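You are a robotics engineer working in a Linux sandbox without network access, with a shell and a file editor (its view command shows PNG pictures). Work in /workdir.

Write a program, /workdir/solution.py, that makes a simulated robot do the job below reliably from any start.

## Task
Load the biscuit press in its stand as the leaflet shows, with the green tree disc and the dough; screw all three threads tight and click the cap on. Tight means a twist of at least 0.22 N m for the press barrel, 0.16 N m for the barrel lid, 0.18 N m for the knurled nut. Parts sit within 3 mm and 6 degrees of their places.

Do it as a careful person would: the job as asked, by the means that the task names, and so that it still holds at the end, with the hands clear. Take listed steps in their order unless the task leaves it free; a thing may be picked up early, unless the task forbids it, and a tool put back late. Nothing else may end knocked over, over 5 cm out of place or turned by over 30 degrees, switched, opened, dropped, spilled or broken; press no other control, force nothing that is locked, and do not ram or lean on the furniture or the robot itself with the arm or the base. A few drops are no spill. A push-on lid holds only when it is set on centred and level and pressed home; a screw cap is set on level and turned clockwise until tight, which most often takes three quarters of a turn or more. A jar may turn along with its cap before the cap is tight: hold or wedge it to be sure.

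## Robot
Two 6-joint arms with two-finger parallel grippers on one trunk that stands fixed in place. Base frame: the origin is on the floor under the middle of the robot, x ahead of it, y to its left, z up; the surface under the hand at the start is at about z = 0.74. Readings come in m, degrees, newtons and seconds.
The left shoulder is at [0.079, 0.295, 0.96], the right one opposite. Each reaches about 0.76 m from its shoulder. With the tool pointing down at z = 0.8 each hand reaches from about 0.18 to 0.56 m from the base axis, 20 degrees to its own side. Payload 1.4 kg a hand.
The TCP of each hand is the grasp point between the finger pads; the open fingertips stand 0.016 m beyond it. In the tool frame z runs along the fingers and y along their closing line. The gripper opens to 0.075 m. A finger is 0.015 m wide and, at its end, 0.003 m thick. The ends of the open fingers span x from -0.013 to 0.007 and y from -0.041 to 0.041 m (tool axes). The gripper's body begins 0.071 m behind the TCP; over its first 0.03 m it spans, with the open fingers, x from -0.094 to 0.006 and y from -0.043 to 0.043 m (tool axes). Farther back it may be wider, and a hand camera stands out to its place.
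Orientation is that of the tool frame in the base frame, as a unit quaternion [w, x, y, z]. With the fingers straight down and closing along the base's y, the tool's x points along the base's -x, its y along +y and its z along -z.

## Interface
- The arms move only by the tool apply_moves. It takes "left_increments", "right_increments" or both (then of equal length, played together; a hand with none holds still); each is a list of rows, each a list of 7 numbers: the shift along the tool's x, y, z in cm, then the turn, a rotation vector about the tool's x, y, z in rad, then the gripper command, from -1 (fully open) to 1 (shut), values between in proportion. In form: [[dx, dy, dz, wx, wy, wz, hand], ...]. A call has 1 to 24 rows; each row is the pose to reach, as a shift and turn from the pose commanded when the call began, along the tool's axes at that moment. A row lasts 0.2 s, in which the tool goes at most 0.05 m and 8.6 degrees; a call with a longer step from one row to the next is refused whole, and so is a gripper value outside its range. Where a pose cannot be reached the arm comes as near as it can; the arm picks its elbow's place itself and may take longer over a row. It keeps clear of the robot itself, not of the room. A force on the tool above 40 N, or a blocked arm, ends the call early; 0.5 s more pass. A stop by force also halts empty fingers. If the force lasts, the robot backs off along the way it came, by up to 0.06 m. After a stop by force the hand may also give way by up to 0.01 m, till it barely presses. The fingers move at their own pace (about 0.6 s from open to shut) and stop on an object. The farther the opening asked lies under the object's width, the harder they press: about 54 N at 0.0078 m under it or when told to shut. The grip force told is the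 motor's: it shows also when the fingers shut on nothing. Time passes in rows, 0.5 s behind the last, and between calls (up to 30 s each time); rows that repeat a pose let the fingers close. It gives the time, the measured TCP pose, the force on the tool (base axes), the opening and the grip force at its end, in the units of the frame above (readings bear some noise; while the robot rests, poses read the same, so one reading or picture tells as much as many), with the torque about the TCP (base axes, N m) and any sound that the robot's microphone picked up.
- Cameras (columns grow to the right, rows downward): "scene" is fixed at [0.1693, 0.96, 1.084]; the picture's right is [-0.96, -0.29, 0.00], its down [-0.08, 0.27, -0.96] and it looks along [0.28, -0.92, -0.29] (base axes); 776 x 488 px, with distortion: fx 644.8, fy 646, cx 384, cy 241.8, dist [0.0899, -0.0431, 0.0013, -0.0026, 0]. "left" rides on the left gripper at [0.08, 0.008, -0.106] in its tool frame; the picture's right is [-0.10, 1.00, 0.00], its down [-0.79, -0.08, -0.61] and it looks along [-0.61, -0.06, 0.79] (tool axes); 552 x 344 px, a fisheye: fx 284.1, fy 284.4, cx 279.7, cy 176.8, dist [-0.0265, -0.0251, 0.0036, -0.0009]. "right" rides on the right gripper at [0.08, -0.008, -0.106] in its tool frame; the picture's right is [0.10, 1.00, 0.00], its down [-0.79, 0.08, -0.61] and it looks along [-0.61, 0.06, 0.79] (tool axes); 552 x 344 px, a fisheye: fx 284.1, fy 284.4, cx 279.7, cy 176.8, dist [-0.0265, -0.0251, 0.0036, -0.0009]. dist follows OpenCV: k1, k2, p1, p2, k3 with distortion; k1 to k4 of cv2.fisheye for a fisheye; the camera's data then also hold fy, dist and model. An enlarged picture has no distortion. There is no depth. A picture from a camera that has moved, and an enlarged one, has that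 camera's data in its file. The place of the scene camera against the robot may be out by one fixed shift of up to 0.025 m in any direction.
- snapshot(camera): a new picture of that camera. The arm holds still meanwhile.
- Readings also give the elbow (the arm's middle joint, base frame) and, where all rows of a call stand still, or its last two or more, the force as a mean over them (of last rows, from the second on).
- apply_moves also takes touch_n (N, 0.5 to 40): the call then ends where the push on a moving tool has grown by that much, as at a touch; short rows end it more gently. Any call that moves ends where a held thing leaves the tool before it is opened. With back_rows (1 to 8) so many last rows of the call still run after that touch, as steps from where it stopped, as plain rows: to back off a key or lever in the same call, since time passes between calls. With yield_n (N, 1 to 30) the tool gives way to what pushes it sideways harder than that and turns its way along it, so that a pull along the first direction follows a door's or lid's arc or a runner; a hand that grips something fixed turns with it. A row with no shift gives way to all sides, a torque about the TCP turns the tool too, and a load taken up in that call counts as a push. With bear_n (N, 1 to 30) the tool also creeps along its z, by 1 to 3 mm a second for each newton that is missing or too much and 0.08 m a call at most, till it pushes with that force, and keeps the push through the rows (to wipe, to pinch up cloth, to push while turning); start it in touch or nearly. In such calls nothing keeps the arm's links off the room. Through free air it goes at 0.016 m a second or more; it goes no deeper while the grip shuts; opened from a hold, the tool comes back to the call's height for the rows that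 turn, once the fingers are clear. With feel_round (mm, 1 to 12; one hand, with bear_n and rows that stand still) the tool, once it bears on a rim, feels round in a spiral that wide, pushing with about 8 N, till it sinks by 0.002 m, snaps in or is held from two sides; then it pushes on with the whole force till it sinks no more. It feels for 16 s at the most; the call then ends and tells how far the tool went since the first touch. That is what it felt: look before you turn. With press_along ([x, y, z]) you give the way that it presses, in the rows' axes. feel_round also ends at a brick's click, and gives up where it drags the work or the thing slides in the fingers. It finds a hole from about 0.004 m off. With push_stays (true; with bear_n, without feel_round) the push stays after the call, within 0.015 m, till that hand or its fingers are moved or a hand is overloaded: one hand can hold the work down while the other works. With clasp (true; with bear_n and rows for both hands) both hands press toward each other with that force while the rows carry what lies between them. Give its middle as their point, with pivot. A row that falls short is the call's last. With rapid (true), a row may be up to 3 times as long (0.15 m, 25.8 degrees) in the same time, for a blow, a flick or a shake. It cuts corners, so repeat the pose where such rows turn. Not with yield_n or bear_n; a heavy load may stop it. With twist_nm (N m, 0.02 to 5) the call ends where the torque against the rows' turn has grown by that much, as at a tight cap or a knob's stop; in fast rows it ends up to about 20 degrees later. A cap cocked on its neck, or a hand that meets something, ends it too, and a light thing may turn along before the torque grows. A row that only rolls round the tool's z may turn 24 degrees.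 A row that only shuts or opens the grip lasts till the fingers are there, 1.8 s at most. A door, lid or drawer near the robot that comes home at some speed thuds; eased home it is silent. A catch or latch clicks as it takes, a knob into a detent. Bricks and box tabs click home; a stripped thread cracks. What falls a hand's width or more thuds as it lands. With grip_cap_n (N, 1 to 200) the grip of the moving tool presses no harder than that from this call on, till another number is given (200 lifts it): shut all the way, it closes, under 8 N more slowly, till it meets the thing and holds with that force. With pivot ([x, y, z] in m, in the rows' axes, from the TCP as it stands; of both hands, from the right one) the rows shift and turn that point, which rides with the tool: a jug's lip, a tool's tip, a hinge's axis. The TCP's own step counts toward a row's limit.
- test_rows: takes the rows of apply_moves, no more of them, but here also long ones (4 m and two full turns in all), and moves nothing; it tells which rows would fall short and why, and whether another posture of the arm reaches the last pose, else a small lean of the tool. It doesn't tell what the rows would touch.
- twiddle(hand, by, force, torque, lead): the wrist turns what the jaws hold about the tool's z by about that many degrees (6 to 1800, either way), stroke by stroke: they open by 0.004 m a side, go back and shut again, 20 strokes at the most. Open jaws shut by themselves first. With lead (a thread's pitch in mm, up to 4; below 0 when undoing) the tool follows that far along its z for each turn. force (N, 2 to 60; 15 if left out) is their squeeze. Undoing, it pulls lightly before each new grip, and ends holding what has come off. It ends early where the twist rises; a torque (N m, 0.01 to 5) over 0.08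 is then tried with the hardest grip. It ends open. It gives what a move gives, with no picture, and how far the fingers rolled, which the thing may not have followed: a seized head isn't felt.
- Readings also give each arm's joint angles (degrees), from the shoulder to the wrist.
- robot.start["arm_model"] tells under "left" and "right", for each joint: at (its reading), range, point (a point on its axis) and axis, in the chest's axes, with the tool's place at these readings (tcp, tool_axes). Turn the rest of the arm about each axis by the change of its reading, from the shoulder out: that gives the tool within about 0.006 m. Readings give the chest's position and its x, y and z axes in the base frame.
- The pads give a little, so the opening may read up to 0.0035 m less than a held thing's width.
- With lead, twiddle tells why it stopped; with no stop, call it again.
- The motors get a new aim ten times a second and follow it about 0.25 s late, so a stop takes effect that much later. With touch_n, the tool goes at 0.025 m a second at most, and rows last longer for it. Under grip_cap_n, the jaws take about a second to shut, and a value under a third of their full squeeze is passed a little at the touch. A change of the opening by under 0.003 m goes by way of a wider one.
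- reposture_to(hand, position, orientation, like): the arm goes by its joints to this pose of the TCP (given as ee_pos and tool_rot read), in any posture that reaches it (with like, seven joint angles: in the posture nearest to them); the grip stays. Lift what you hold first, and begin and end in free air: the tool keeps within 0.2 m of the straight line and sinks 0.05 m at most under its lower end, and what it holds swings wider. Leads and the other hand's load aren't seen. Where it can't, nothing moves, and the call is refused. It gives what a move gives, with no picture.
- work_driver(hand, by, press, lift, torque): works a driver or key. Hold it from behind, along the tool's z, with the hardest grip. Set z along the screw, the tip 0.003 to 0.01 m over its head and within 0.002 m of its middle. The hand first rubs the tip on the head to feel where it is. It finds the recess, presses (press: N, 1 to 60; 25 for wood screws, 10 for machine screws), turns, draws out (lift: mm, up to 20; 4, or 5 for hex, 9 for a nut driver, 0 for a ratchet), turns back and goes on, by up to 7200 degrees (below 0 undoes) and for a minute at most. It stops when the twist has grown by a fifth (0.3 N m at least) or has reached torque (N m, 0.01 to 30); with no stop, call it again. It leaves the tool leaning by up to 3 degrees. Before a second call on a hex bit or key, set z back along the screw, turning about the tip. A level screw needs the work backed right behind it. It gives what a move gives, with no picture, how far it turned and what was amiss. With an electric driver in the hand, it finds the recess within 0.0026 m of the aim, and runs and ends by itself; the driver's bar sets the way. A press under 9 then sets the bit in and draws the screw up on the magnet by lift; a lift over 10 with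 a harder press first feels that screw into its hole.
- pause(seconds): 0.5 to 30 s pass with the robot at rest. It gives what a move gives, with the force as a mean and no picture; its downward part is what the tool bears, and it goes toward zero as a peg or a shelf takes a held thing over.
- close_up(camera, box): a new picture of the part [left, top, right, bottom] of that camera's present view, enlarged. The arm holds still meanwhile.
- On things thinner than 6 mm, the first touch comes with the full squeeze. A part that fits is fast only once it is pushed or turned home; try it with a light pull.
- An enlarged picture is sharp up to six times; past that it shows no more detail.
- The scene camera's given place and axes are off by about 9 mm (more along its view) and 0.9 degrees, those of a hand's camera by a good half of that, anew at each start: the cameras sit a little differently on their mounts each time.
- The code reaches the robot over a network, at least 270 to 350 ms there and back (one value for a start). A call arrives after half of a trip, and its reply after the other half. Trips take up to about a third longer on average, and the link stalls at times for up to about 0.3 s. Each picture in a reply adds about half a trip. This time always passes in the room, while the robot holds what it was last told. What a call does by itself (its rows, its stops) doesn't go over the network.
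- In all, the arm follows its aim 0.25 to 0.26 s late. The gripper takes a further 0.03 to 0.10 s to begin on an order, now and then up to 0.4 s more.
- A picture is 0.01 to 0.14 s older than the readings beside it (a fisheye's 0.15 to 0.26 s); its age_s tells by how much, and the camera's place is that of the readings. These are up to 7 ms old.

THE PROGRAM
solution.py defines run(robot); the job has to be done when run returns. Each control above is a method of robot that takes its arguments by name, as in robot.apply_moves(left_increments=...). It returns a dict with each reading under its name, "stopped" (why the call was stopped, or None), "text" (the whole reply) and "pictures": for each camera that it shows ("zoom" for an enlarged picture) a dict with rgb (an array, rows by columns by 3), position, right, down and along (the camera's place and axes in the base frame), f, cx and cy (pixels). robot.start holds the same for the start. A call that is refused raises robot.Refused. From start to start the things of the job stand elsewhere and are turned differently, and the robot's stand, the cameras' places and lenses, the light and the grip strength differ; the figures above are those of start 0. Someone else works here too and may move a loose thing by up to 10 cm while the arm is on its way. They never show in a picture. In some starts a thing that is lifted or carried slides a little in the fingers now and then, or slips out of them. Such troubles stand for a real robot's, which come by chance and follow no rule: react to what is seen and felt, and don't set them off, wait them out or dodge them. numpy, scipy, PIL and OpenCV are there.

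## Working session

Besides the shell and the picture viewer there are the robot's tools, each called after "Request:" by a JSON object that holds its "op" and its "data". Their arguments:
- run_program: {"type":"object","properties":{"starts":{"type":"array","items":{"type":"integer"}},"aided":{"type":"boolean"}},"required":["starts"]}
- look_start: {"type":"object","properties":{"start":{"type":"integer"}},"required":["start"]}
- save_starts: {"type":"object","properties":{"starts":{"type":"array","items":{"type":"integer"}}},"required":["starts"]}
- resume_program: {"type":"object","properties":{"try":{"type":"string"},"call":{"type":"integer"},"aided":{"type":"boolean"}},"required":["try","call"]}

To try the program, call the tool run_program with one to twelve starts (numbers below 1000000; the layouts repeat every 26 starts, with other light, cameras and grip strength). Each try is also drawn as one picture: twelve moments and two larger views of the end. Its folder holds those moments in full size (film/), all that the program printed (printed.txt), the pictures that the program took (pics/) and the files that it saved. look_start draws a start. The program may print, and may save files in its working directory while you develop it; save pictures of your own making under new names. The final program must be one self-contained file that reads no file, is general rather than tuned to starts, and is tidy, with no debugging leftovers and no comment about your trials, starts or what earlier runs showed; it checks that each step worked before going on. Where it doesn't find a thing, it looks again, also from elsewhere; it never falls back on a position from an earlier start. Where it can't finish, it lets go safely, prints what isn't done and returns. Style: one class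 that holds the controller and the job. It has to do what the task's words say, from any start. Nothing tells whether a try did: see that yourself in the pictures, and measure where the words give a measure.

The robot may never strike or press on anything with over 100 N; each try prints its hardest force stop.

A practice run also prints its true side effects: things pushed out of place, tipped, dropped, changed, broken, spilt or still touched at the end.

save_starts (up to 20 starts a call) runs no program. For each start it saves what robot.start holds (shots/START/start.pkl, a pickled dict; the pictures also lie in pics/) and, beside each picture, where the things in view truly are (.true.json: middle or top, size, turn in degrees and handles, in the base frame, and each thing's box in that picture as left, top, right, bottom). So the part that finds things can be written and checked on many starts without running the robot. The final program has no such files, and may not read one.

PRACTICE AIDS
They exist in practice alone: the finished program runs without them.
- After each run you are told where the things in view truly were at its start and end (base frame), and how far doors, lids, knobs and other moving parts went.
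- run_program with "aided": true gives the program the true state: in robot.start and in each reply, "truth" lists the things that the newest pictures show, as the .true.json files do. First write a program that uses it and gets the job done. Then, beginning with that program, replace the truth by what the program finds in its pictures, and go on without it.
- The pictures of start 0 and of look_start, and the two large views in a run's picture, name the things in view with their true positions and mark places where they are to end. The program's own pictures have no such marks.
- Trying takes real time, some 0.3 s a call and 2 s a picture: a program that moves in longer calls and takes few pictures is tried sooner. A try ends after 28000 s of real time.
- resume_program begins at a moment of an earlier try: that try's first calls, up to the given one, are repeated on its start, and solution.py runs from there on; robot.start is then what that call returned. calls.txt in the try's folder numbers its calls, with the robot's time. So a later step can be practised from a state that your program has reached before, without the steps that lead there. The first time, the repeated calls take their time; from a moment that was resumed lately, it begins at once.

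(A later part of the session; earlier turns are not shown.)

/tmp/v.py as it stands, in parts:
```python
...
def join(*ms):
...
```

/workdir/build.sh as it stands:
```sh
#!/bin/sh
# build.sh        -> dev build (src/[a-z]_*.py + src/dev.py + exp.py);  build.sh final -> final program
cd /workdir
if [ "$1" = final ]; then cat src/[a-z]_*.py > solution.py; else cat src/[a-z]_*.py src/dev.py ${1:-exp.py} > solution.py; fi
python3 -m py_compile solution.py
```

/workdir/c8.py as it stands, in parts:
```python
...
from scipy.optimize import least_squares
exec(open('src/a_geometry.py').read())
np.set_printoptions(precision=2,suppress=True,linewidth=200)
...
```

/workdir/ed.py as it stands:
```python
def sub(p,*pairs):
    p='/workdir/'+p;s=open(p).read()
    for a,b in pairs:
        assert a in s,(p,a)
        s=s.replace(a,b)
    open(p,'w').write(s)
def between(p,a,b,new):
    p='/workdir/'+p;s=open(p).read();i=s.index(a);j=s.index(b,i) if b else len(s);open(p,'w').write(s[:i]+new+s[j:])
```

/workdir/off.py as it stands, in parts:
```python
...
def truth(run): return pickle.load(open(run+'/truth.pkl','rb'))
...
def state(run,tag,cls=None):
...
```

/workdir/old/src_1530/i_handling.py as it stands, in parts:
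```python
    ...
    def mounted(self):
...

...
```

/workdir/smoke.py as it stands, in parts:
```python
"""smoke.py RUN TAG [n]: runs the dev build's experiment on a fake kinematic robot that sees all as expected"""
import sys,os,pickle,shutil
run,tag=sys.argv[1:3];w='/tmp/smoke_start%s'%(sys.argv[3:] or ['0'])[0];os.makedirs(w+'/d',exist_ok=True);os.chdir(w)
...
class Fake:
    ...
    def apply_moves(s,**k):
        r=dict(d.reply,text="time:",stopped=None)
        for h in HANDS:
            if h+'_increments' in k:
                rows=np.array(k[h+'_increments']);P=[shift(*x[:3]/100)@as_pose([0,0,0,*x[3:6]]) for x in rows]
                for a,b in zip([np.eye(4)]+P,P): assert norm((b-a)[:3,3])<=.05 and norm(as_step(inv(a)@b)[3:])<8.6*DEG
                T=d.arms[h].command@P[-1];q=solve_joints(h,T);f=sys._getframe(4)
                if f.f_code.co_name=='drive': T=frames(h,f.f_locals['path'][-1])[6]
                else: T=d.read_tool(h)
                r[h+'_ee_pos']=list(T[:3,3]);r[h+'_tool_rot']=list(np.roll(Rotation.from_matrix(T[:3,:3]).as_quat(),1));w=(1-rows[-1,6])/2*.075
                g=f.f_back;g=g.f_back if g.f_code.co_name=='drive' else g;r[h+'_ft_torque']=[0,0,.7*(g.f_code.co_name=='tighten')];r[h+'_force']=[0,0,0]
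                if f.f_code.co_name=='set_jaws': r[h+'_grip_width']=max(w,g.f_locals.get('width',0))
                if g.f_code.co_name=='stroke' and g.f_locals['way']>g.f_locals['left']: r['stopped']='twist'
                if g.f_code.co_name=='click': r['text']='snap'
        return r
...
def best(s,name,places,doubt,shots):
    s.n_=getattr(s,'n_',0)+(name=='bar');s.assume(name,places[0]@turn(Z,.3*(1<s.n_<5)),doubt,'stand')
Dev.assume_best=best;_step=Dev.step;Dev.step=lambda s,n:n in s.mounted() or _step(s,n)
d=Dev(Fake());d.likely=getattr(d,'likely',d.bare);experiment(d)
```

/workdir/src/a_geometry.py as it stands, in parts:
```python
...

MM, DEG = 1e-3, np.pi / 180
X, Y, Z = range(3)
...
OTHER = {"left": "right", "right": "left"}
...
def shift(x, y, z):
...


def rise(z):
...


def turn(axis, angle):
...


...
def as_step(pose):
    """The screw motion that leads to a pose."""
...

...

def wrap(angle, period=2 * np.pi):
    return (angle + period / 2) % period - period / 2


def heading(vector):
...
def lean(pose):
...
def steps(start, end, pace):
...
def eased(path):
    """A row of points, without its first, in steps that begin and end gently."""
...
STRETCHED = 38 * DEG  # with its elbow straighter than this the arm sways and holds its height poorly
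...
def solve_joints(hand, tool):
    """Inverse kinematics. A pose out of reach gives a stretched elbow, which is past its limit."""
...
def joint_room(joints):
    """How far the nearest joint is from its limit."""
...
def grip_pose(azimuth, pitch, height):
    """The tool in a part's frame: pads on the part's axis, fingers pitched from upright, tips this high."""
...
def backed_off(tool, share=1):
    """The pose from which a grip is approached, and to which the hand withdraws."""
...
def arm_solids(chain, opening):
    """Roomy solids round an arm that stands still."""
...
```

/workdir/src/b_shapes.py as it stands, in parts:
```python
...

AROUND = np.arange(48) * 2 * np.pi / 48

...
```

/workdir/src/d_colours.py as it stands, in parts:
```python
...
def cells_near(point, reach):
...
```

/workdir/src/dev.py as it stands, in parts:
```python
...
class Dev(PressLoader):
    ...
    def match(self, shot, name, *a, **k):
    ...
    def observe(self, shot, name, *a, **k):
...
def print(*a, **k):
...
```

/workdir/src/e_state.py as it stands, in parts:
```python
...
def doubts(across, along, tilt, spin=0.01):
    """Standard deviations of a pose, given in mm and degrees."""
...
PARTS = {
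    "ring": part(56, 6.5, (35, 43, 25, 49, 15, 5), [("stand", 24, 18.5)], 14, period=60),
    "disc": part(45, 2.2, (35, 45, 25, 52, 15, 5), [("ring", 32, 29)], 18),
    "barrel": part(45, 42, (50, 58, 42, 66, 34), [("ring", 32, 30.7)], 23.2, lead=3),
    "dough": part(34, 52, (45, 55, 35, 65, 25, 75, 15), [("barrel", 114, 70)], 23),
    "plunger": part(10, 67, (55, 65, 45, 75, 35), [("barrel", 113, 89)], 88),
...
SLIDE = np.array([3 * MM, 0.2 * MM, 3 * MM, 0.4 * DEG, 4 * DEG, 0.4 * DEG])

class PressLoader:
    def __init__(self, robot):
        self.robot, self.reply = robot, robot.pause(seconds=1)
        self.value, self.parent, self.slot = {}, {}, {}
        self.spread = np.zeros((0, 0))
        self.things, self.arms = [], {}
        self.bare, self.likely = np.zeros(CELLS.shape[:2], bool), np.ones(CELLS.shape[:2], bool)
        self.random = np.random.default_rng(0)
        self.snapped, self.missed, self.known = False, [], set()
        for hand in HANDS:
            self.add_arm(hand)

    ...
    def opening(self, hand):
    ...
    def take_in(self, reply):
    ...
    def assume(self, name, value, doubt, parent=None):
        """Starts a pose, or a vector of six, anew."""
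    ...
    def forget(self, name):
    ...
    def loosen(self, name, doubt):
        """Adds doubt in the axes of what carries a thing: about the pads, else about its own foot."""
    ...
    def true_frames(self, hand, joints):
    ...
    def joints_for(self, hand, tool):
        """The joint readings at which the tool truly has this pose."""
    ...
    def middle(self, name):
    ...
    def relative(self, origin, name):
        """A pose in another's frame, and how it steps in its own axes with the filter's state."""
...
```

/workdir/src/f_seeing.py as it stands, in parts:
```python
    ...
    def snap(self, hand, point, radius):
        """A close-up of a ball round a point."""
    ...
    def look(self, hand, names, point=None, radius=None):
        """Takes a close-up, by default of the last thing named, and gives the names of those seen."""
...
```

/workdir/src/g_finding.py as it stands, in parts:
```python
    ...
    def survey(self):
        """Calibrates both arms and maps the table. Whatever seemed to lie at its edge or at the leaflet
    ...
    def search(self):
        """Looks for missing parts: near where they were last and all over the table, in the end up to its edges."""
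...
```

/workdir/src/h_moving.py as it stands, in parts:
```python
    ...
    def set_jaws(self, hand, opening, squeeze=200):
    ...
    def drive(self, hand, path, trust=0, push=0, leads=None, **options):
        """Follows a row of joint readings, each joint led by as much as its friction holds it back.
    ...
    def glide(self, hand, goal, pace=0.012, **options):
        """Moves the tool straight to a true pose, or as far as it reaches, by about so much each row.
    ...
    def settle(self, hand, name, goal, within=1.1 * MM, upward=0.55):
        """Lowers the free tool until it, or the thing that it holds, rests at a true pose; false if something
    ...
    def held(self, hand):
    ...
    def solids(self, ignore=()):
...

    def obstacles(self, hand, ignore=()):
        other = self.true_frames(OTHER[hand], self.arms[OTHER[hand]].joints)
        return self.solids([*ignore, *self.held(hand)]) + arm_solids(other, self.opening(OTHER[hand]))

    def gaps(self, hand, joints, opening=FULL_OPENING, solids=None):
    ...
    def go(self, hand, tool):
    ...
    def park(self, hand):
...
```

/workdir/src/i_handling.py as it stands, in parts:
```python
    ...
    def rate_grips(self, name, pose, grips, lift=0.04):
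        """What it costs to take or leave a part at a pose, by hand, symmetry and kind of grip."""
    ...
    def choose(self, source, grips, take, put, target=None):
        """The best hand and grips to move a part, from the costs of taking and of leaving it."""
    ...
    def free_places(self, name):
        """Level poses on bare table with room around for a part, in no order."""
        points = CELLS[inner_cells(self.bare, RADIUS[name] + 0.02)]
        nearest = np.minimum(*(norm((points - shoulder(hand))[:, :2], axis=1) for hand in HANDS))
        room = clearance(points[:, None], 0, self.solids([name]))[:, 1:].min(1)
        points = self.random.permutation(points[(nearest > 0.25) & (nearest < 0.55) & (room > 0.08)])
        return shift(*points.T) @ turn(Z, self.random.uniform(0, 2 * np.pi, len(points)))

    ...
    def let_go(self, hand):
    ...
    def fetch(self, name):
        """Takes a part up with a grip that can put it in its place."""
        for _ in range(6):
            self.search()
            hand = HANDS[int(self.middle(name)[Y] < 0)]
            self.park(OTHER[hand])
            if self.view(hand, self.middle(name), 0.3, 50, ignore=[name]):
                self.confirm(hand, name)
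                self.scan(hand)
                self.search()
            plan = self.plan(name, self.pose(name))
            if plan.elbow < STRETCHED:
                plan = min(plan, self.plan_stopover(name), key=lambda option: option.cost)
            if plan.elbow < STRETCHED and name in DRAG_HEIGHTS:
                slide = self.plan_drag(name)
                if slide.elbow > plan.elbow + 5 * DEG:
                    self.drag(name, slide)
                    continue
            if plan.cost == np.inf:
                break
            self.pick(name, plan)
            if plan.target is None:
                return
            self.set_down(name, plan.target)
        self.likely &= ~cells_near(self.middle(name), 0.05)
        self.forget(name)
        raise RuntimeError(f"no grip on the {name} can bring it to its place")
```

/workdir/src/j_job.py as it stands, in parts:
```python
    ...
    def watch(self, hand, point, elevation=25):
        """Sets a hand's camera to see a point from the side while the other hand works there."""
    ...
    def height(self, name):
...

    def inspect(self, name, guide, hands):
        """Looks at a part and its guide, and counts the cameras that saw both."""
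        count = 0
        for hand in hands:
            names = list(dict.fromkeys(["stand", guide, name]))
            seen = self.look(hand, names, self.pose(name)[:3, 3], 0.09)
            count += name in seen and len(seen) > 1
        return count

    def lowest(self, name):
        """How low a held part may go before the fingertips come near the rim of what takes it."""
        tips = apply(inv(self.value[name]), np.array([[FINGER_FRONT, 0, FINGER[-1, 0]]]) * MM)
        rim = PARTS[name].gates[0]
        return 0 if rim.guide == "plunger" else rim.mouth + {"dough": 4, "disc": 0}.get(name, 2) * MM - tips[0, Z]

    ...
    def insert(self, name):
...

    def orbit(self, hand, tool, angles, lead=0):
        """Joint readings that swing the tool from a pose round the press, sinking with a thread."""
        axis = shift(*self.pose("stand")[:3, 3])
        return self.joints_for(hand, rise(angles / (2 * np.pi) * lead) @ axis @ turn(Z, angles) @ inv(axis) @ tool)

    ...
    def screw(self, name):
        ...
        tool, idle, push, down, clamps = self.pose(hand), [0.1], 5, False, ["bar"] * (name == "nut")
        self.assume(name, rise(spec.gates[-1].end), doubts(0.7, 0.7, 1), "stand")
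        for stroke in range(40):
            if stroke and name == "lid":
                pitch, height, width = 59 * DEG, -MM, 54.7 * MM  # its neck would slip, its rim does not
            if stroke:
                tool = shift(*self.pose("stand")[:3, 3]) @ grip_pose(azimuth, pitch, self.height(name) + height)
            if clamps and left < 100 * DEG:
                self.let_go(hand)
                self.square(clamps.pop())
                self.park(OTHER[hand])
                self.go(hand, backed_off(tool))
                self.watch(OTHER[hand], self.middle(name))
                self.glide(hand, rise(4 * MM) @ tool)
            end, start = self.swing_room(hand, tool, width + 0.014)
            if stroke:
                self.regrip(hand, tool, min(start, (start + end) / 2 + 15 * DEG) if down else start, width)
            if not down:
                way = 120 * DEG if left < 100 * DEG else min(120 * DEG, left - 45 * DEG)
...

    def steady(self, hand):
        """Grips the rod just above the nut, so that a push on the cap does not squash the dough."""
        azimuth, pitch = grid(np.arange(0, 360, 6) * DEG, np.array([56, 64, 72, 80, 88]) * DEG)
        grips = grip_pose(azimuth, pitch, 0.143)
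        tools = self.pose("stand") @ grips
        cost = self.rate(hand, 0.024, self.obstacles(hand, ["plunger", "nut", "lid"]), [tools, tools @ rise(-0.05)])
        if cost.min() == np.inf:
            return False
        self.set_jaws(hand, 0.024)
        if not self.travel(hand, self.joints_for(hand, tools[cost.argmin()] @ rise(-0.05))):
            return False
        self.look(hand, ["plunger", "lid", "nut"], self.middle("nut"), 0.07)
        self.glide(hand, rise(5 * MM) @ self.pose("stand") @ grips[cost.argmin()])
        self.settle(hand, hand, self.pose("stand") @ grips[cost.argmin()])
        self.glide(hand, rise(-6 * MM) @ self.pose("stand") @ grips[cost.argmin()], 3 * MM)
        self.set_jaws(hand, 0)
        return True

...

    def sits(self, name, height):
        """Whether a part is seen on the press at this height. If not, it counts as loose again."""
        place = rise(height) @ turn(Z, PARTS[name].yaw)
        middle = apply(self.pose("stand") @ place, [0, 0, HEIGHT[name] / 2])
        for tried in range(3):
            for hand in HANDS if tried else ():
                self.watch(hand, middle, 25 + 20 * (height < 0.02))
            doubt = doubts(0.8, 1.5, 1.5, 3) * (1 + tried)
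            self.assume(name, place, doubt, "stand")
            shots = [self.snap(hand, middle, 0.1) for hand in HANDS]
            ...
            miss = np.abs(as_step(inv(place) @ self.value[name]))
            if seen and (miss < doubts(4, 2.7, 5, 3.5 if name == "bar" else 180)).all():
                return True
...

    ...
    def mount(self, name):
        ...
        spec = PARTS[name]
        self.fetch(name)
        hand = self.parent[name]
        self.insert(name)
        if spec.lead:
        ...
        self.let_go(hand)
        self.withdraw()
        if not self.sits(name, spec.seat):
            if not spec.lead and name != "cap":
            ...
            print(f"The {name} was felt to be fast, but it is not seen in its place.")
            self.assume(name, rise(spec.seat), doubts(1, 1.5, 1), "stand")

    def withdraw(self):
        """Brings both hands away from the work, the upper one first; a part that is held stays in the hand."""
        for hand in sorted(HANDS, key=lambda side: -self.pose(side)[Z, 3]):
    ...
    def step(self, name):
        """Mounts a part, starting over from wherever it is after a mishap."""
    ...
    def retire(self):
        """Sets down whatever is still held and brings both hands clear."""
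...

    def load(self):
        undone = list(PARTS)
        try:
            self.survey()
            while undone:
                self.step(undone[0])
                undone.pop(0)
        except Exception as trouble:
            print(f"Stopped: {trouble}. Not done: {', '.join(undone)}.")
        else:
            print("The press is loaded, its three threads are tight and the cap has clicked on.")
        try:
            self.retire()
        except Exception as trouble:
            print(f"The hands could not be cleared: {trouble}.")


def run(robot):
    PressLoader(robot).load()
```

```bash
cd /workdir; cat > p.py <<'E'
from ed import *
J = 'src/j_job.py'
between(J, '    def inspect(', '    def lowest(', '''    def inspect(self, name, guide, hands):
        """Looks at a part and its guide, and counts the cameras that saw both. The clearer view goes first."""
        shots = [self.snap(hand, self.pose(name)[:3, 3], 0.09) for hand in hands]
        for shot in shots:
            shot.guided = any([self.observe(shot, other) for other in dict.fromkeys(["stand", guide])])
        shots.sort(key=lambda shot: -self.match(shot, name).score)
        return sum(self.observe(shot, name) and shot.guided for shot in shots)

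''')
between(J, '    def orbit(', '    def steady(', '''    # ------------------------------------------------------------------------ making parts fast

    def orbit(self, hand, tool, angles, lead=0):
        """Joint readings that swing the tool from a pose round the press, sinking with a thread."""
        axis = shift(*self.pose("stand")[:3, 3])
        return self.joints_for(hand, rise(angles / (2 * np.pi) * lead) @ axis @ turn(Z, angles) @ inv(axis) @ tool)

    def swung(self, work):
        return wrap(heading(self.pose(work.hand)[:, Y]) - heading(work.tool[:, Y]))

    def twist(self, hand):
        """The torque that resists a clockwise turn round the press."""
        lever = (self.pose(hand) - self.pose("stand"))[:3, 3]
        return self.reply[hand + "_ft_torque"][Z] + np.cross(lever, self.reply[hand + "_force"])[Z]

    def swing_room(self, work):
        """The least and the greatest angle by which the tool can swing round the press."""
        hand, angles = work.hand, np.arange(-100, 101, 5) * DEG
        joints = self.orbit(hand, work.tool, angles)
        gaps = self.gaps(hand, joints, work.width + 0.014, self.obstacles(hand, self.mounted()[1:], 0.02)).min(-1)
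        shut = angles[(joint_room(joints) < 3 * DEG) | (gaps < 0.012) | (np.abs(np.cos(joints[:, 4])) > 0.72)]
        free = (angles > shut[shut < 0].max(initial=-np.pi)) & (angles < shut[shut > 0].min(initial=np.pi))
        free &= joints[:, 2] > min(STRETCHED, joints[free, 2].max() - 14 * DEG)
        return angles[free].min(), angles[free].max()

    def screw(self, name):
        """Screws a part tight that is held on the start of its thread."""
        hand, spec = self.parent[name], PARTS[name]
        tool, start = self.pose(hand), spec.gates[-1].end
        work = Record(name=name, hand=hand, tool=tool, azimuth=heading(tool[:, Z]), pitch=np.pi - lean(tool),
                      grip=spec.grip + MM, width=spec.width, idle=[0.1], left=(start - spec.seat) / spec.lead * TURN)
        self.assume(name, rise(start), doubts(0.7, 0.7, 1), "stand")
        self.stroke(work, self.swing_room(work)[0])
        if name == "lid":
            work.pitch, work.grip, work.width = 59 * DEG, -MM, 54.7 * MM  # its neck would slip, its rim does not
        if name == "nut":
            self.clamp(work, "bar")
        else:
            self.run_down(work)

    def run_down(self, work, spare=-np.inf):
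        """Turns a part clockwise, stroke by stroke, until it is tight or only a spare angle is left to turn."""
        name, push, down = work.name, 5, False
        for stroke in range(40):
            if work.left < spare:
                return
            grip = grip_pose(work.azimuth, work.pitch, self.height(name) + work.grip)
            work.tool = shift(*self.pose("stand")[:3, 3]) @ grip
            if stroke % 3 == 0 and np.ptp(self.swing_room(work)) < 40 * DEG:
                self.watch(OTHER[work.hand], self.middle(name))
            end, start = self.swing_room(work)
            self.regrip(work, min(start, (start + end) / 2 + 15 * DEG) if down else start)
            if not down:
                free = self.stroke(work, end)
                if not free or stroke % 2 == 0:
                    self.look(OTHER[work.hand], ["stand", name], self.middle("barrel"), 0.115)
                down = not free and self.height(name) < PARTS[name].seat + 1.5 * MM
            if down and self.swung(work) - end > min(24 * DEG, (start - end) / 2):
                if self.tighten(work, end, push):
                    return
                push, down = push + 2, False
            if push > 13:
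                break
        raise RuntimeError(f"the {name} does not come tight")

    def regrip(self, work, angle):
        """Lets go of a part on the press, swings to an angle a little higher up and grips it again."""
        hand = work.hand
        self.set_jaws(hand, work.width + 0.014)
        start = self.swung(work)
        swing = eased(np.r_[start, steps(start, angle, 7.3 * DEG)][:, None])[:, 0]
        heights = np.r_[2, 6, [9] * len(swing), 7.5, 5, 3, 1.4, 0.4, 0] * MM
        path = self.orbit(hand, rise(heights) @ work.tool, np.r_[start, start, swing, [angle] * 6])
        self.drive(hand, path, 0.4)
        self.settle(hand, hand, self.true_frames(hand, path[-1])[6], (1.3 if work.left < LAST_STROKE else 3.2) * MM, 1)
        self.set_jaws(hand, 0)
        if abs(self.opening(hand) - work.width + MM) > 5 * MM:
            raise RuntimeError(f"the fingers lost their hold on the {work.name}")

    def stroke(self, work, end):
        """Turns a part toward an angle with a light push, and slowly where little of its thread is left;
        true if it turned freely, and then the twist is noted as that of idle turning."""
        hand, spec, start = work.hand, PARTS[work.name], self.swung(work)
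        most, pace = (np.inf, 4 * DEG) if work.left < LAST_STROKE else (work.left - 45 * DEG, 7.3 * DEG)
        angles = steps(start, start - np.clip(min(start - end, most), 5 * DEG, 120 * DEG), pace)
        path = self.orbit(hand, rise(-start / TURN * spec.lead) @ work.tool, angles, spec.lead)
        free = self.drive(hand, path, push=np.minimum(1.5 * np.arange(1, len(path) + 1), 3), twist_nm=0.2)
        turned = start - self.swung(work)
        if free:
            work.idle.append(self.twist(hand))
            self.drive(hand, path[[-1, -1]], push=[1, -0.5])
        work.left -= turned
        sunk = min(turned / TURN * spec.lead, self.height(work.name) - spec.seat)
        self.value[work.name] = self.value[work.name] @ rise(-sunk)
        self.loosen(work.name, doubts(0.3, 0.5, 0.5))
        self.loosen("stand", doubts(0.7, 0, 0, 1 if free else 4))
        return free

    def tighten(self, work, end, push):
        """Winds the twist up in small steps, well past that of idle turning; false if the part still turns."""
        hand, start, idle = work.hand, self.swung(work), np.median(work.idle)
        for count, angle in enumerate(steps(start, max(end, start - 24 * DEG), 2.1 * DEG)):
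            pushes = np.minimum(push, [2.5 + 5 * count, 5 + 5 * count])
            self.drive(hand, self.orbit(hand, work.tool, angle + np.array([DEG, 0])), push=pushes)
            if self.twist(hand) > idle + 0.42:
                break
        tight = self.twist(hand) > idle + 0.32
        back = np.linspace(angle, self.swung(work), 4)[[1, 2, 3, 3]]
        self.drive(hand, self.orbit(hand, work.tool, back), push=np.array([1, 0.7, 0.3, -0.1]) * push)
        self.loosen("stand", doubts(1.5, 0, 0, 4))
        return tight

    def clamp(self, work, name):
        """Screws the nut down on a part that has to point the right way. That part is turned right just before
        the last stroke; should it then turn along with the nut, the nut is eased off again."""
        work.grip += 0.7 * MM
        self.run_down(work, LAST_STROKE)
        for tried in range(3):
            if tried:
                self.come_back(work)
                end, start = self.swing_room(work)
                self.regrip(work, end)
                work.left = min(start - end, 80 * DEG)
                self.drive(work.hand, self.orbit(work.hand, work.tool, steps(end, end + work.left, 3 * DEG)))
            self.let_go(work.hand)
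            self.square(name)
            self.come_back(work)
            self.run_down(work)
            self.let_go(work.hand)
            if abs(self.skew(name)) < 5 * DEG:
                return
        self.faults.append(f"the {name} is clamped askew")

    def come_back(self, work):
        self.park(OTHER[work.hand])
        self.go(work.hand, backed_off(work.tool))
        self.watch(OTHER[work.hand], self.middle(work.name))
        self.glide(work.hand, backed_off(work.tool, 0.3))
        self.look(work.hand, ["stand", work.name], self.middle(work.name), 0.09)

    def skew(self, name):
        """Looks by how much a part has to be turned on its seat."""
        spec = PARTS[name]
        if not self.sits(name, spec.seat):
            print(f"It cannot be seen which way the {name} points.")
            self.assume(name, rise(spec.seat) @ turn(Z, spec.yaw), doubts(1, 1.5, 1, 5), "stand")
        return wrap(spec.yaw - heading(self.value[name][:, X]), spec.period)

    def square(self, name):
        """Turns a part on its seat until it points the right way."""
        grips = self.grips(name, True)
        for tried in range(4):
            angle, pose = self.skew(name), self.pose(name)
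            if abs(angle) < (2.4 + 0.4 * tried) * DEG:
                return
            cost = self.rate_grips(name, pose, grips, 0) + self.rate_grips(name, pose @ turn(Z, angle), grips, 0)
            plan = self.choose(pose, grips, cost, cost)
            if plan.cost == np.inf:
                return
            self.grip(name, plan)
            self.drive(plan.hand, self.orbit(plan.hand, self.pose(plan.hand), steps(0, angle, 2 * DEG)))
            self.let_go(plan.hand)

''')
sub(J, ('rise(angles / (2 * np.pi) * lead)', 'rise(angles / TURN * lead)'),
    ('doubts(4, 2.7, 5, 3.5 if name == "bar" else 180)', 'doubts(4, 2.7, 5, 181)'),
    ('''        self.let_go(hand)
        self.withdraw()
''', '''        self.withdraw()
'''),
    ('''        self.fetch(name)
        hand = self.parent[name]
''', '''        self.fetch(name)
'''),
    ('''            self.assume(name, rise(spec.seat), doubts(1, 1.5, 1), "stand")
''', '''            self.assume(name, rise(spec.seat), doubts(1, 1.5, 1), "stand")
        if name == "bar":
            self.square(name)
'''),
    ('''    def sits(''', '''    # ---------------------------------------------------------------------- the steps of the job

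    def sits('''))
between(J, '    def load(', '\n\ndef run(', '''    def load(self):
        undone = list(PARTS)
        try:
            self.survey()
            while undone:
                self.step(undone[0])
                undone.pop(0)
        except Exception as trouble:
            self.faults.append(f"{trouble}, so that {', '.join(undone)} could not be mounted")
        try:
            self.retire()
        except Exception as trouble:
            self.faults.append(f"{trouble}, so that the hands are not clear")
        if self.faults:
            print(f"Not done: {'; '.join(self.faults)}.")
        else:
            print("The press is loaded, its three threads are tight and the cap has clicked on.")
''')
sub('src/a_geometry.py', ('MM, DEG = 1e-3, np.pi / 180', 'MM, DEG, TURN = 1e-3, np.pi / 180, 2 * np.pi'), ('period=2 * np.pi', 'period=TURN'))
sub('src/e_state.py', ('self.snapped, self.missed, self.known = False, [], set()', 'self.snapped, self.missed, self.known, self.faults = False, [], set(), []'),
    ('yaw=91)', 'yaw=91)'), ('''

class PressLoader:''', '''LAST_STROKE = 100 * DEG


class PressLoader:'''))
sub('src/h_moving.py', ('''    def obstacles(self, hand, ignore=()):
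        other = self.true_frames(OTHER[hand], self.arms[OTHER[hand]].joints)
        return self.solids([*ignore, *self.held(hand)]) + arm_solids(other, self.opening(OTHER[hand]))
''', '''    def obstacles(self, hand, ignore=(), margin=0):
        """The solids in a hand's way: the things, and the other arm with a margin round it."""
        other = arm_solids(self.true_frames(OTHER[hand], self.arms[OTHER[hand]].joints), self.opening(OTHER[hand]))
        other = [(pose, solid + margin * np.array([1, 1, -1, 1, 1])) for pose, solid in other]
        return self.solids([*ignore, *self.held(hand)]) + other
'''))
sub('src/i_handling.py', ('''        for _ in range(6):
            self.search()''', '''        for _ in range(10):
            self.search()'''), ('''            if plan.cost == np.inf:
                break
''', '''            if plan.cost == np.inf:
                # What cannot be gripped may be a mere likeness.
                self.likely &= ~cells_near(self.middle(name), 0.05)
                self.forget(name)
                break
'''), ('''        self.likely &= ~cells_near(self.middle(name), 0.05)
        self.forget(name)
        raise''', '''        raise'''), ('uniform(0, 2 * np.pi,', 'uniform(0, TURN,'))
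sub('src/b_shapes.py', ('* 2 * np.pi / 48', '* TURN / 48'))
sub('smoke.py', ("g.f_locals.get('width',0)", "g.f_locals['work'].width if 'work' in g.f_locals else g.f_locals.get('width',0)"),
    ("g.f_locals['way']>g.f_locals['left']", "g.f_locals['start']-g.f_locals['angles'][-1]>g.f_locals['work'].left"), ("(1<s.n_<5)", "(s.n_ in (2,4,6,7))"),
    ("d.likely=", "d.faults=[];d.likely="))
E
python3 p.py; sed -n 44,56p src/e_state.py; grep -n "2 \* np.pi" src/[a-z]_*.py
```

```text
# A disc that falls off the middle jams aslant in the ring or stays on top of it; the bar may get turned.
MISHAPS = {
    "disc": [turn(Z, yaw * DEG) @ shift(aside * MM, 0, height * MM) @ turn(Y, -tilt * DEG)
             for aside, height, tilt in ((3.5, 23.5, 23), (9, 27, 18), (19, 32, 0)) for yaw in range(0, 360, 30)],
    "bar": rise(PARTS["bar"].seat) @ turn(Z, np.arange(0, 180, 5) * DEG),
}
SLIDE = np.array([3 * MM, 0.2 * MM, 3 * MM, 0.4 * DEG, 4 * DEG, 0.4 * DEG])
LAST_STROKE = 100 * DEG


class PressLoader:
    def __init__(self, robot):
        self.robot, self.reply = robot, robot.pause(seconds=1)
src/a_geometry.py:17:MM, DEG, TURN = 1e-3, np.pi / 180, 2 * np.pi
```

```bash
cd /workdir; cat > p.py <<'E'
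from ed import *
J = 'src/j_job.py'
sub(J, ('''        heights = np.r_[2, 6, [9] * len(swing), 7.5, 5, 3, 1.4, 0.4, 0] * MM
''', '''        heights = np.r_[2, 6, [9] * len(swing), 7.5, 5, 3, 1.4, 0.4, 0] * MM
        heights[:2] = np.maximum(heights[:2], (self.pose(hand) - work.tool)[Z, 3])
'''), ('backed_off(work.tool, 0.3))', 'rise(0.012) @ work.tool)'),
('''            self.grip(name, plan)
            self.drive(plan.hand, self.orbit(plan.hand, self.pose(plan.hand), steps(0, angle, 2 * DEG)))
            self.let_go(plan.hand)
''', '''            try:
                self.grip(name, plan)
                self.drive(plan.hand, self.orbit(plan.hand, self.pose(plan.hand), steps(0, angle, 2 * DEG)))
            except RuntimeError as trouble:
                print(f"Trying again: {trouble}.")
            self.withdraw()
'''))
E
python3 p.py; cat > e7.py <<'E'

def experiment(d):
    n = int(os.getcwd().split('start')[-1]); rng = np.random.default_rng(n); spec = PARTS['bar']; yaw = spec.yaw; insert, square, skew = d.insert, d.square, d.skew; count = []
    def wrong(): spec.yaw = yaw + rng.choice([-1, 1]) * rng.uniform(8, 30) * DEG; print('XX off by', round((spec.yaw - yaw) / DEG))
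    def inserted(_, name):
        if name == 'bar' and n % 3 == 0: wrong()
        try: insert(name)
        finally: spec.yaw = yaw
    def squared(_, name):
        if 'nut' in d.mounted() and not count and n % 3: wrong(); count.append(1)
        square(name); spec.yaw = yaw
    def skewed(_, name):
        a = skew(name); print('XX skew %.1f' % (a / DEG), [d.robot.truth[k]['yaw'] for k in ('stand', 'barrel', 'lid', 'bar', 'nut') if k in d.robot.truth]); return a
    Dev.insert, Dev.square, Dev.skew = inserted, squared, skewed; d.load()
E
export OMP_NUM_THREADS=1 OPENBLAS_NUM_THREADS=1; ./build.sh e7.py; python3 smoke.py 049_start220 lid 4 | grep -v " turn [0-9] dz\| turn -0 dz" | cut -c1-130 | tail -50
cat > c73.py <<'E'
from off import *
def old(self, name, guide, hands):
    out = []
    for hand in hands:
        shot = self.snap(hand)
        for n in dict.fromkeys(['stand', guide]): self.observe(shot, n)
        self.observe(shot, name)
class D(PressLoader):
    def snap(s, hand, *a): return s.shots[hand]
    def observe(s, shot, name):
        if name == s.name: s.log.append('%s%.2f' % ('H' if shot.hand == s.parent[name] else 'W', s.match(shot, name).score))
        return super().observe(shot, name)
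for r in sorted(glob.glob('runs/%s*' % sys.argv[1])):
    rows = pickle.load(open(r + '/rows.pkl', 'rb'))
    for name in PARTS:
        if name == 'dough': continue
        try: n0 = pickle.load(open(r + '/state_%s_held.pkl' % name, 'rb'))[0]
        except Exception: continue
        fs = [f for f in sorted(glob.glob(r + '/d/0*.pkl')) if int(f[-8:-4]) > n0][:2]; res = []
        for fn in (old, D.inspect):
            d = state(r[5:], name + '_held', D); d.shots = {z.hand: z for z in map(zoom, fs)}; d.name = name; d.log = []
            if len(d.shots) < 2: break
            for x in rows:
                if n0 < x['n'] < int(fs[0][-8:-4]): d.take_in(dict(x['reply'], text=''))
            for h, z in d.shots.items(): d.arms[h].joints = solve_joints(h, z.tool)
            d.loosen(name, SLIDE); h = d.parent[name]; fn(d, name, PARTS[name].gates[0].guide, [h, OTHER[h]]); res.append((d.relative('stand', name)[0], d.log))
        else:
            e = as_step(inv(res[0][0]) @ res[1][0]) * U
            if norm(e[:3]) > 0.6 or norm(e[3:5]) > 1.5: print(r[-3:], name, *res[0][1], '->', *res[1][1], e.round(1), flush=True)
E
(python3 c73.py 051 > /tmp/a.txt & python3 c73.py 049 > /tmp/b.txt; wait); cat /tmp/a.txt /tmp/b.txt
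```

```text
>> bar foot [  0.    0.  118.3] lean 0.0 yaw 108.2 stand [526.6  46.1] 35.0 TRUE [ 227.  -351.    -0.5] 64.0 0 [0.527, 0.047] 35.0
XX skew -17.2 [35.0, 100.0, 101.0, 64.0, 110.0] s0.0
>> bar foot [  0.    0.  118.3] lean 0.0 yaw 91.0 stand [526.6  46.1] 35.0 TRUE [ 227.  -351.    -0.5] 64.0 0 [0.527, 0.047] 35.0
XX skew 0.0 [35.0, 100.0, 101.0, 64.0, 110.0]
== checkpoint nut call 484 time 548.2 real 23
PICK nut right cost 2.5 pitch 48 at [ 686.25 -214.55  739.98] tilt 0  s0.0
   width 0.032 0.0
== checkpoint nut_held call 493 time 548.2 real 23 s0.0 s0.0 s0.0 s0.0 s0.0 s0.0 s0.0 s0.0 s0.0 s0.0 s0.0 s0.0
LOWER nut plunger True [ 0.4 -0.7 77. ] true [ 158. -261.] [ 1.  -1.3  0. ] lean 0.0 grip [-0.   0.   0.1  0.   0.   0. ] [0, 0, 0
LOWER nut lid True [ 0.8 -1.2  8.7] true [ 158. -261.] [ 0.9 -1.3  0. ] lean 0.0 grip [-0.   0.   0.1  0.   0.   0. ] [0, 0, 0]
   #528 turn 45 dz -0.2 twist 0.00 w 32.0 top 133.3 pad [  0.6  -2.8 145.2] [0, 0, 0]
   #533 turn 90 dz -0.5 twist 0.00 w 32.0 top 133.0 pad [  0.8  -1.1 146.3] [0, 0, 0]
   #538 turn 90 dz -0.5 twist 0.00 w 32.0 top 132.5 pad [  0.8  -1.1 145.8] [0, 0, 0]
   #543 turn 90 dz -0.5 twist 0.00 w 32.0 top 132.0 pad [  0.8  -1.1 145.3] [0, 0, 0]
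   #548 turn 90 dz -0.5 twist 0.00 w 32.0 top 131.5 pad [  0.8  -1.1 144.8] [0, 0, 0]
   #553 turn 90 dz -0.5 twist 0.00 w 32.0 top 131.0 pad [  0.8  -1.1 144.3] [0, 0, 0]
   #558 turn 90 dz -0.5 twist 0.00 w 32.0 top 130.5 pad [  0.8  -1.1 143.8] [0, 0, 0]
   #563 turn 90 dz -0.5 twist 0.00 w 32.0 top 130.0 pad [  0.8  -1.1 143.3] [0, 0, 0]
   #568 turn 90 dz -0.5 twist 0.00 w 32.0 top 129.5 pad [  0.8  -1.1 142.8] [0, 0, 0]
   #573 turn 90 dz -0.5 twist 0.00 w 32.0 top 129.0 pad [  0.8  -1.1 142.3] [0, 0, 0]
   #578 turn 90 dz -0.5 twist 0.00 w 32.0 top 128.5 pad [  0.8  -1.1 141.8] [0, 0, 0]
   #583 turn 88 dz -0.5 twist 0.00 w 32.0 top 128.0 pad [  0.8  -1.1 141.3] [0, 0, 0]
XX off by 19
>> bar foot [  0.    0.  118.3] lean 0.0 yaw 127.4 stand [526.6  46.1] 35.0 TRUE [ 227.  -351.    -0.5] 64.0 0 [0.527, 0.047] 35.0
XX skew -17.2 [35.0, 100.0, 101.0, 64.0, 110.0] s0.0
>> bar foot [  0.    0.  118.3] lean 0.0 yaw 110.2 stand [526.6  46.1] 35.0 TRUE [ 227.  -351.    -0.5] 64.0 0 [0.527, 0.047] 35.0
XX skew 0.0 [35.0, 100.0, 101.0, 64.0, 110.0]
   #607 apply_moves  twist
   #607 turn 75 dz -0.4 twist 0.00 w 32.0 top 127.5 pad [  0.8  -1.2 140.9] [0, 0, 0]
>> bar foot [  0.    0.  118.3] lean 0.0 yaw 108.2 stand [526.6  46.1] 35.0 TRUE [ 227.  -351.    -0.5] 64.0 0 [0.527, 0.047] 35.0
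XX skew -17.2 [35.0, 100.0, 101.0, 64.0, 110.0] s0.0 s0.0 s0.0 s0.0
>> bar foot [  0.    0.  118.3] lean 0.0 yaw 108.2 stand [526.6  46.1] 35.0 TRUE [ 227.  -351.    -0.5] 64.0 0 [0.527, 0.047] 35.0
XX skew -17.2 [35.0, 100.0, 101.0, 64.0, 110.0] s0.0
>> bar foot [  0.    0.  118.3] lean 0.0 yaw 91.0 stand [526.6  46.1] 35.0 TRUE [ 227.  -351.    -0.5] 64.0 0 [0.527, 0.047] 35.0
XX skew 0.0 [35.0, 100.0, 101.0, 64.0, 110.0]
   #650 turn 65 dz -0.3 twist 0.00 w 32.0 top 127.3 pad [  0.8  -1.2 140.7] [0, 0, 0]
   #655 apply_moves  twist
   #655 turn 65 dz -0.3 twist 0.00 w 32.0 top 127.3 pad [  0.8  -1.2 140.7] [0, 0, 0]
>> bar foot [  0.    0.  118.3] lean 0.0 yaw 91.0 stand [526.6  46.1] 35.0 TRUE [ 227.  -351.    -0.5] 64.0 0 [0.527, 0.047] 35.0
XX skew 0.0 [35.0, 100.0, 101.0, 64.0, 110.0]
>> nut foot [  0.    0.  127.3] lean 0.0 yaw 0.0 stand [526.6  46.1] 35.0 TRUE [ 158. -261.    0.] 110.0 0 [0.527, 0.047] 35.0
== checkpoint cap call 663 time 548.2 real 26
PICK cap left cost 0.6 pitch 45 at [ 405.52 -151.15  740.01] tilt 0  s0.0
   width 0.038 0.0
== checkpoint cap_held call 674 time 548.2 real 26 s0.0 s0.0 s0.0 s0.0 s0.0 s0.0 s0.0 s0.0
LOWER cap plunger True [ 0.5  1.2 13.5] true [-121. -199.] [0.7 1.3 0. ] lean 0.0 grip [ 0.1 -0.  -0.   0.   0.  -0. ] [0, 0, 0] s
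   #696 apply_moves snap 
   #697 apply_moves snap 
>> cap foot [  0.   0. 211.] lean 0.0 yaw 0.0 stand [526.6  46.1] 35.0 TRUE [-121. -199.    0.] -76.0 0 [0.527, 0.047] 35.0
The press is loaded, its three threads are tight and the cap has clicked on.
209 barrel H0.51 W0.54 -> W0.65 H0.48 [-0.3 -0.8  0.2  0.4  0.5  0.1]
210 barrel H0.51 W0.13 -> W0.61 H0.29 [-1.  -0.1 -2.   0.8 -4.3  0. ]
211 plunger H0.67 W0.32 -> W0.76 H0.58 [-0.3  0.3  0.4  1.5  1.2 -0. ]
224 barrel H0.54 W0.46 -> W0.58 H0.50 [-0.  -0.8 -0.1 -0.1  0.4  0.1]
224 bar H0.70 W0.53 -> W0.76 H0.50 [-0.1  0.5 -0.   2.1 -0.  -0. ]
229 barrel H0.59 W0.54 -> W0.77 H0.51 [-0.1  0.7 -0.4  1.5 -0.9  0. ]
231 barrel H0.47 W0.50 -> W0.62 H0.30 [ 1.2  0.5  0.3  0.3 -0.9  0. ]
238 barrel H0.40 W0.43 -> W0.49 H0.32 [-0.7  1.7 -0.1  3.3  0.9  0.2]
238 cap H0.55 W0.56 -> W0.80 H0.50 [-0.5  0.1 -0.   0.4  1.8  0. ]
246 barrel H0.51 W0.43 -> W0.60 H0.32 [ 0.4  0.5 -0.3  1.2  0.6 -0. ]
246 plunger H0.72 W0.37 -> W0.74 H0.63 [-0.5 -0.2  0.1 -0.3  1.5  0. ]
272 barrel H0.58 W0.40 -> W0.59 H0.44 [ 0.1  0.6  0.   0.6  0.7 -0. ]
188 plunger H0.72 W0.31 -> W0.77 H0.60 [-0.5 -0.3  0.7 -0.9  1.8  0. ]
194 barrel H0.58 W0.44 -> W0.66 H0.44 [-0.4  0.4  0.   0.7  0.7  0.1]
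196 disc H0.48 W0.40 -> W0.88 H0.79 [ 0.1 -0.4  0.4 -1.6 -0.9  0. ]
199 bar H0.67 W0.53 -> W0.72 H0.51 [ 0.1 -0.3 -0.1 -2.  -0.2  0.1]
199 cap H0.53 W0.42 -> W0.72 H0.42 [-0.   0.7 -0.1  2.9  0.3  0. ]
200 barrel H0.52 W0.30 -> W0.56 H0.46 [ 1.5 -1.3 -0.7  0.6  0.4 -0.1]
201 barrel H0.54 W0.53 -> W0.57 H0.48 [-0.3  0.6  0.1  0.7  0.4  0. ]
202 barrel H0.51 W0.51 -> W0.68 H0.47 [-0.6 -0.6 -0.2 -0.6 -0.1  0. ]
220 barrel H0.60 W0.44 -> W0.66 H0.38 [ 0.2  0.7 -0.1  0.7  0.4 -0. ]
220 plunger H0.64 W0.30 -> W0.68 H0.47 [-0.2 -0.2 -0.2 -0.3  1.9  0. ]
220 bar H0.70 W0.55 -> W0.77 H0.49 [ 0.   0.2 -0.1  2.1 -0.1 -0. ]
```

```bash
cd /workdir; ./build.sh e7.py; cp -r src old/src_0140
```

```text
(no output)
```

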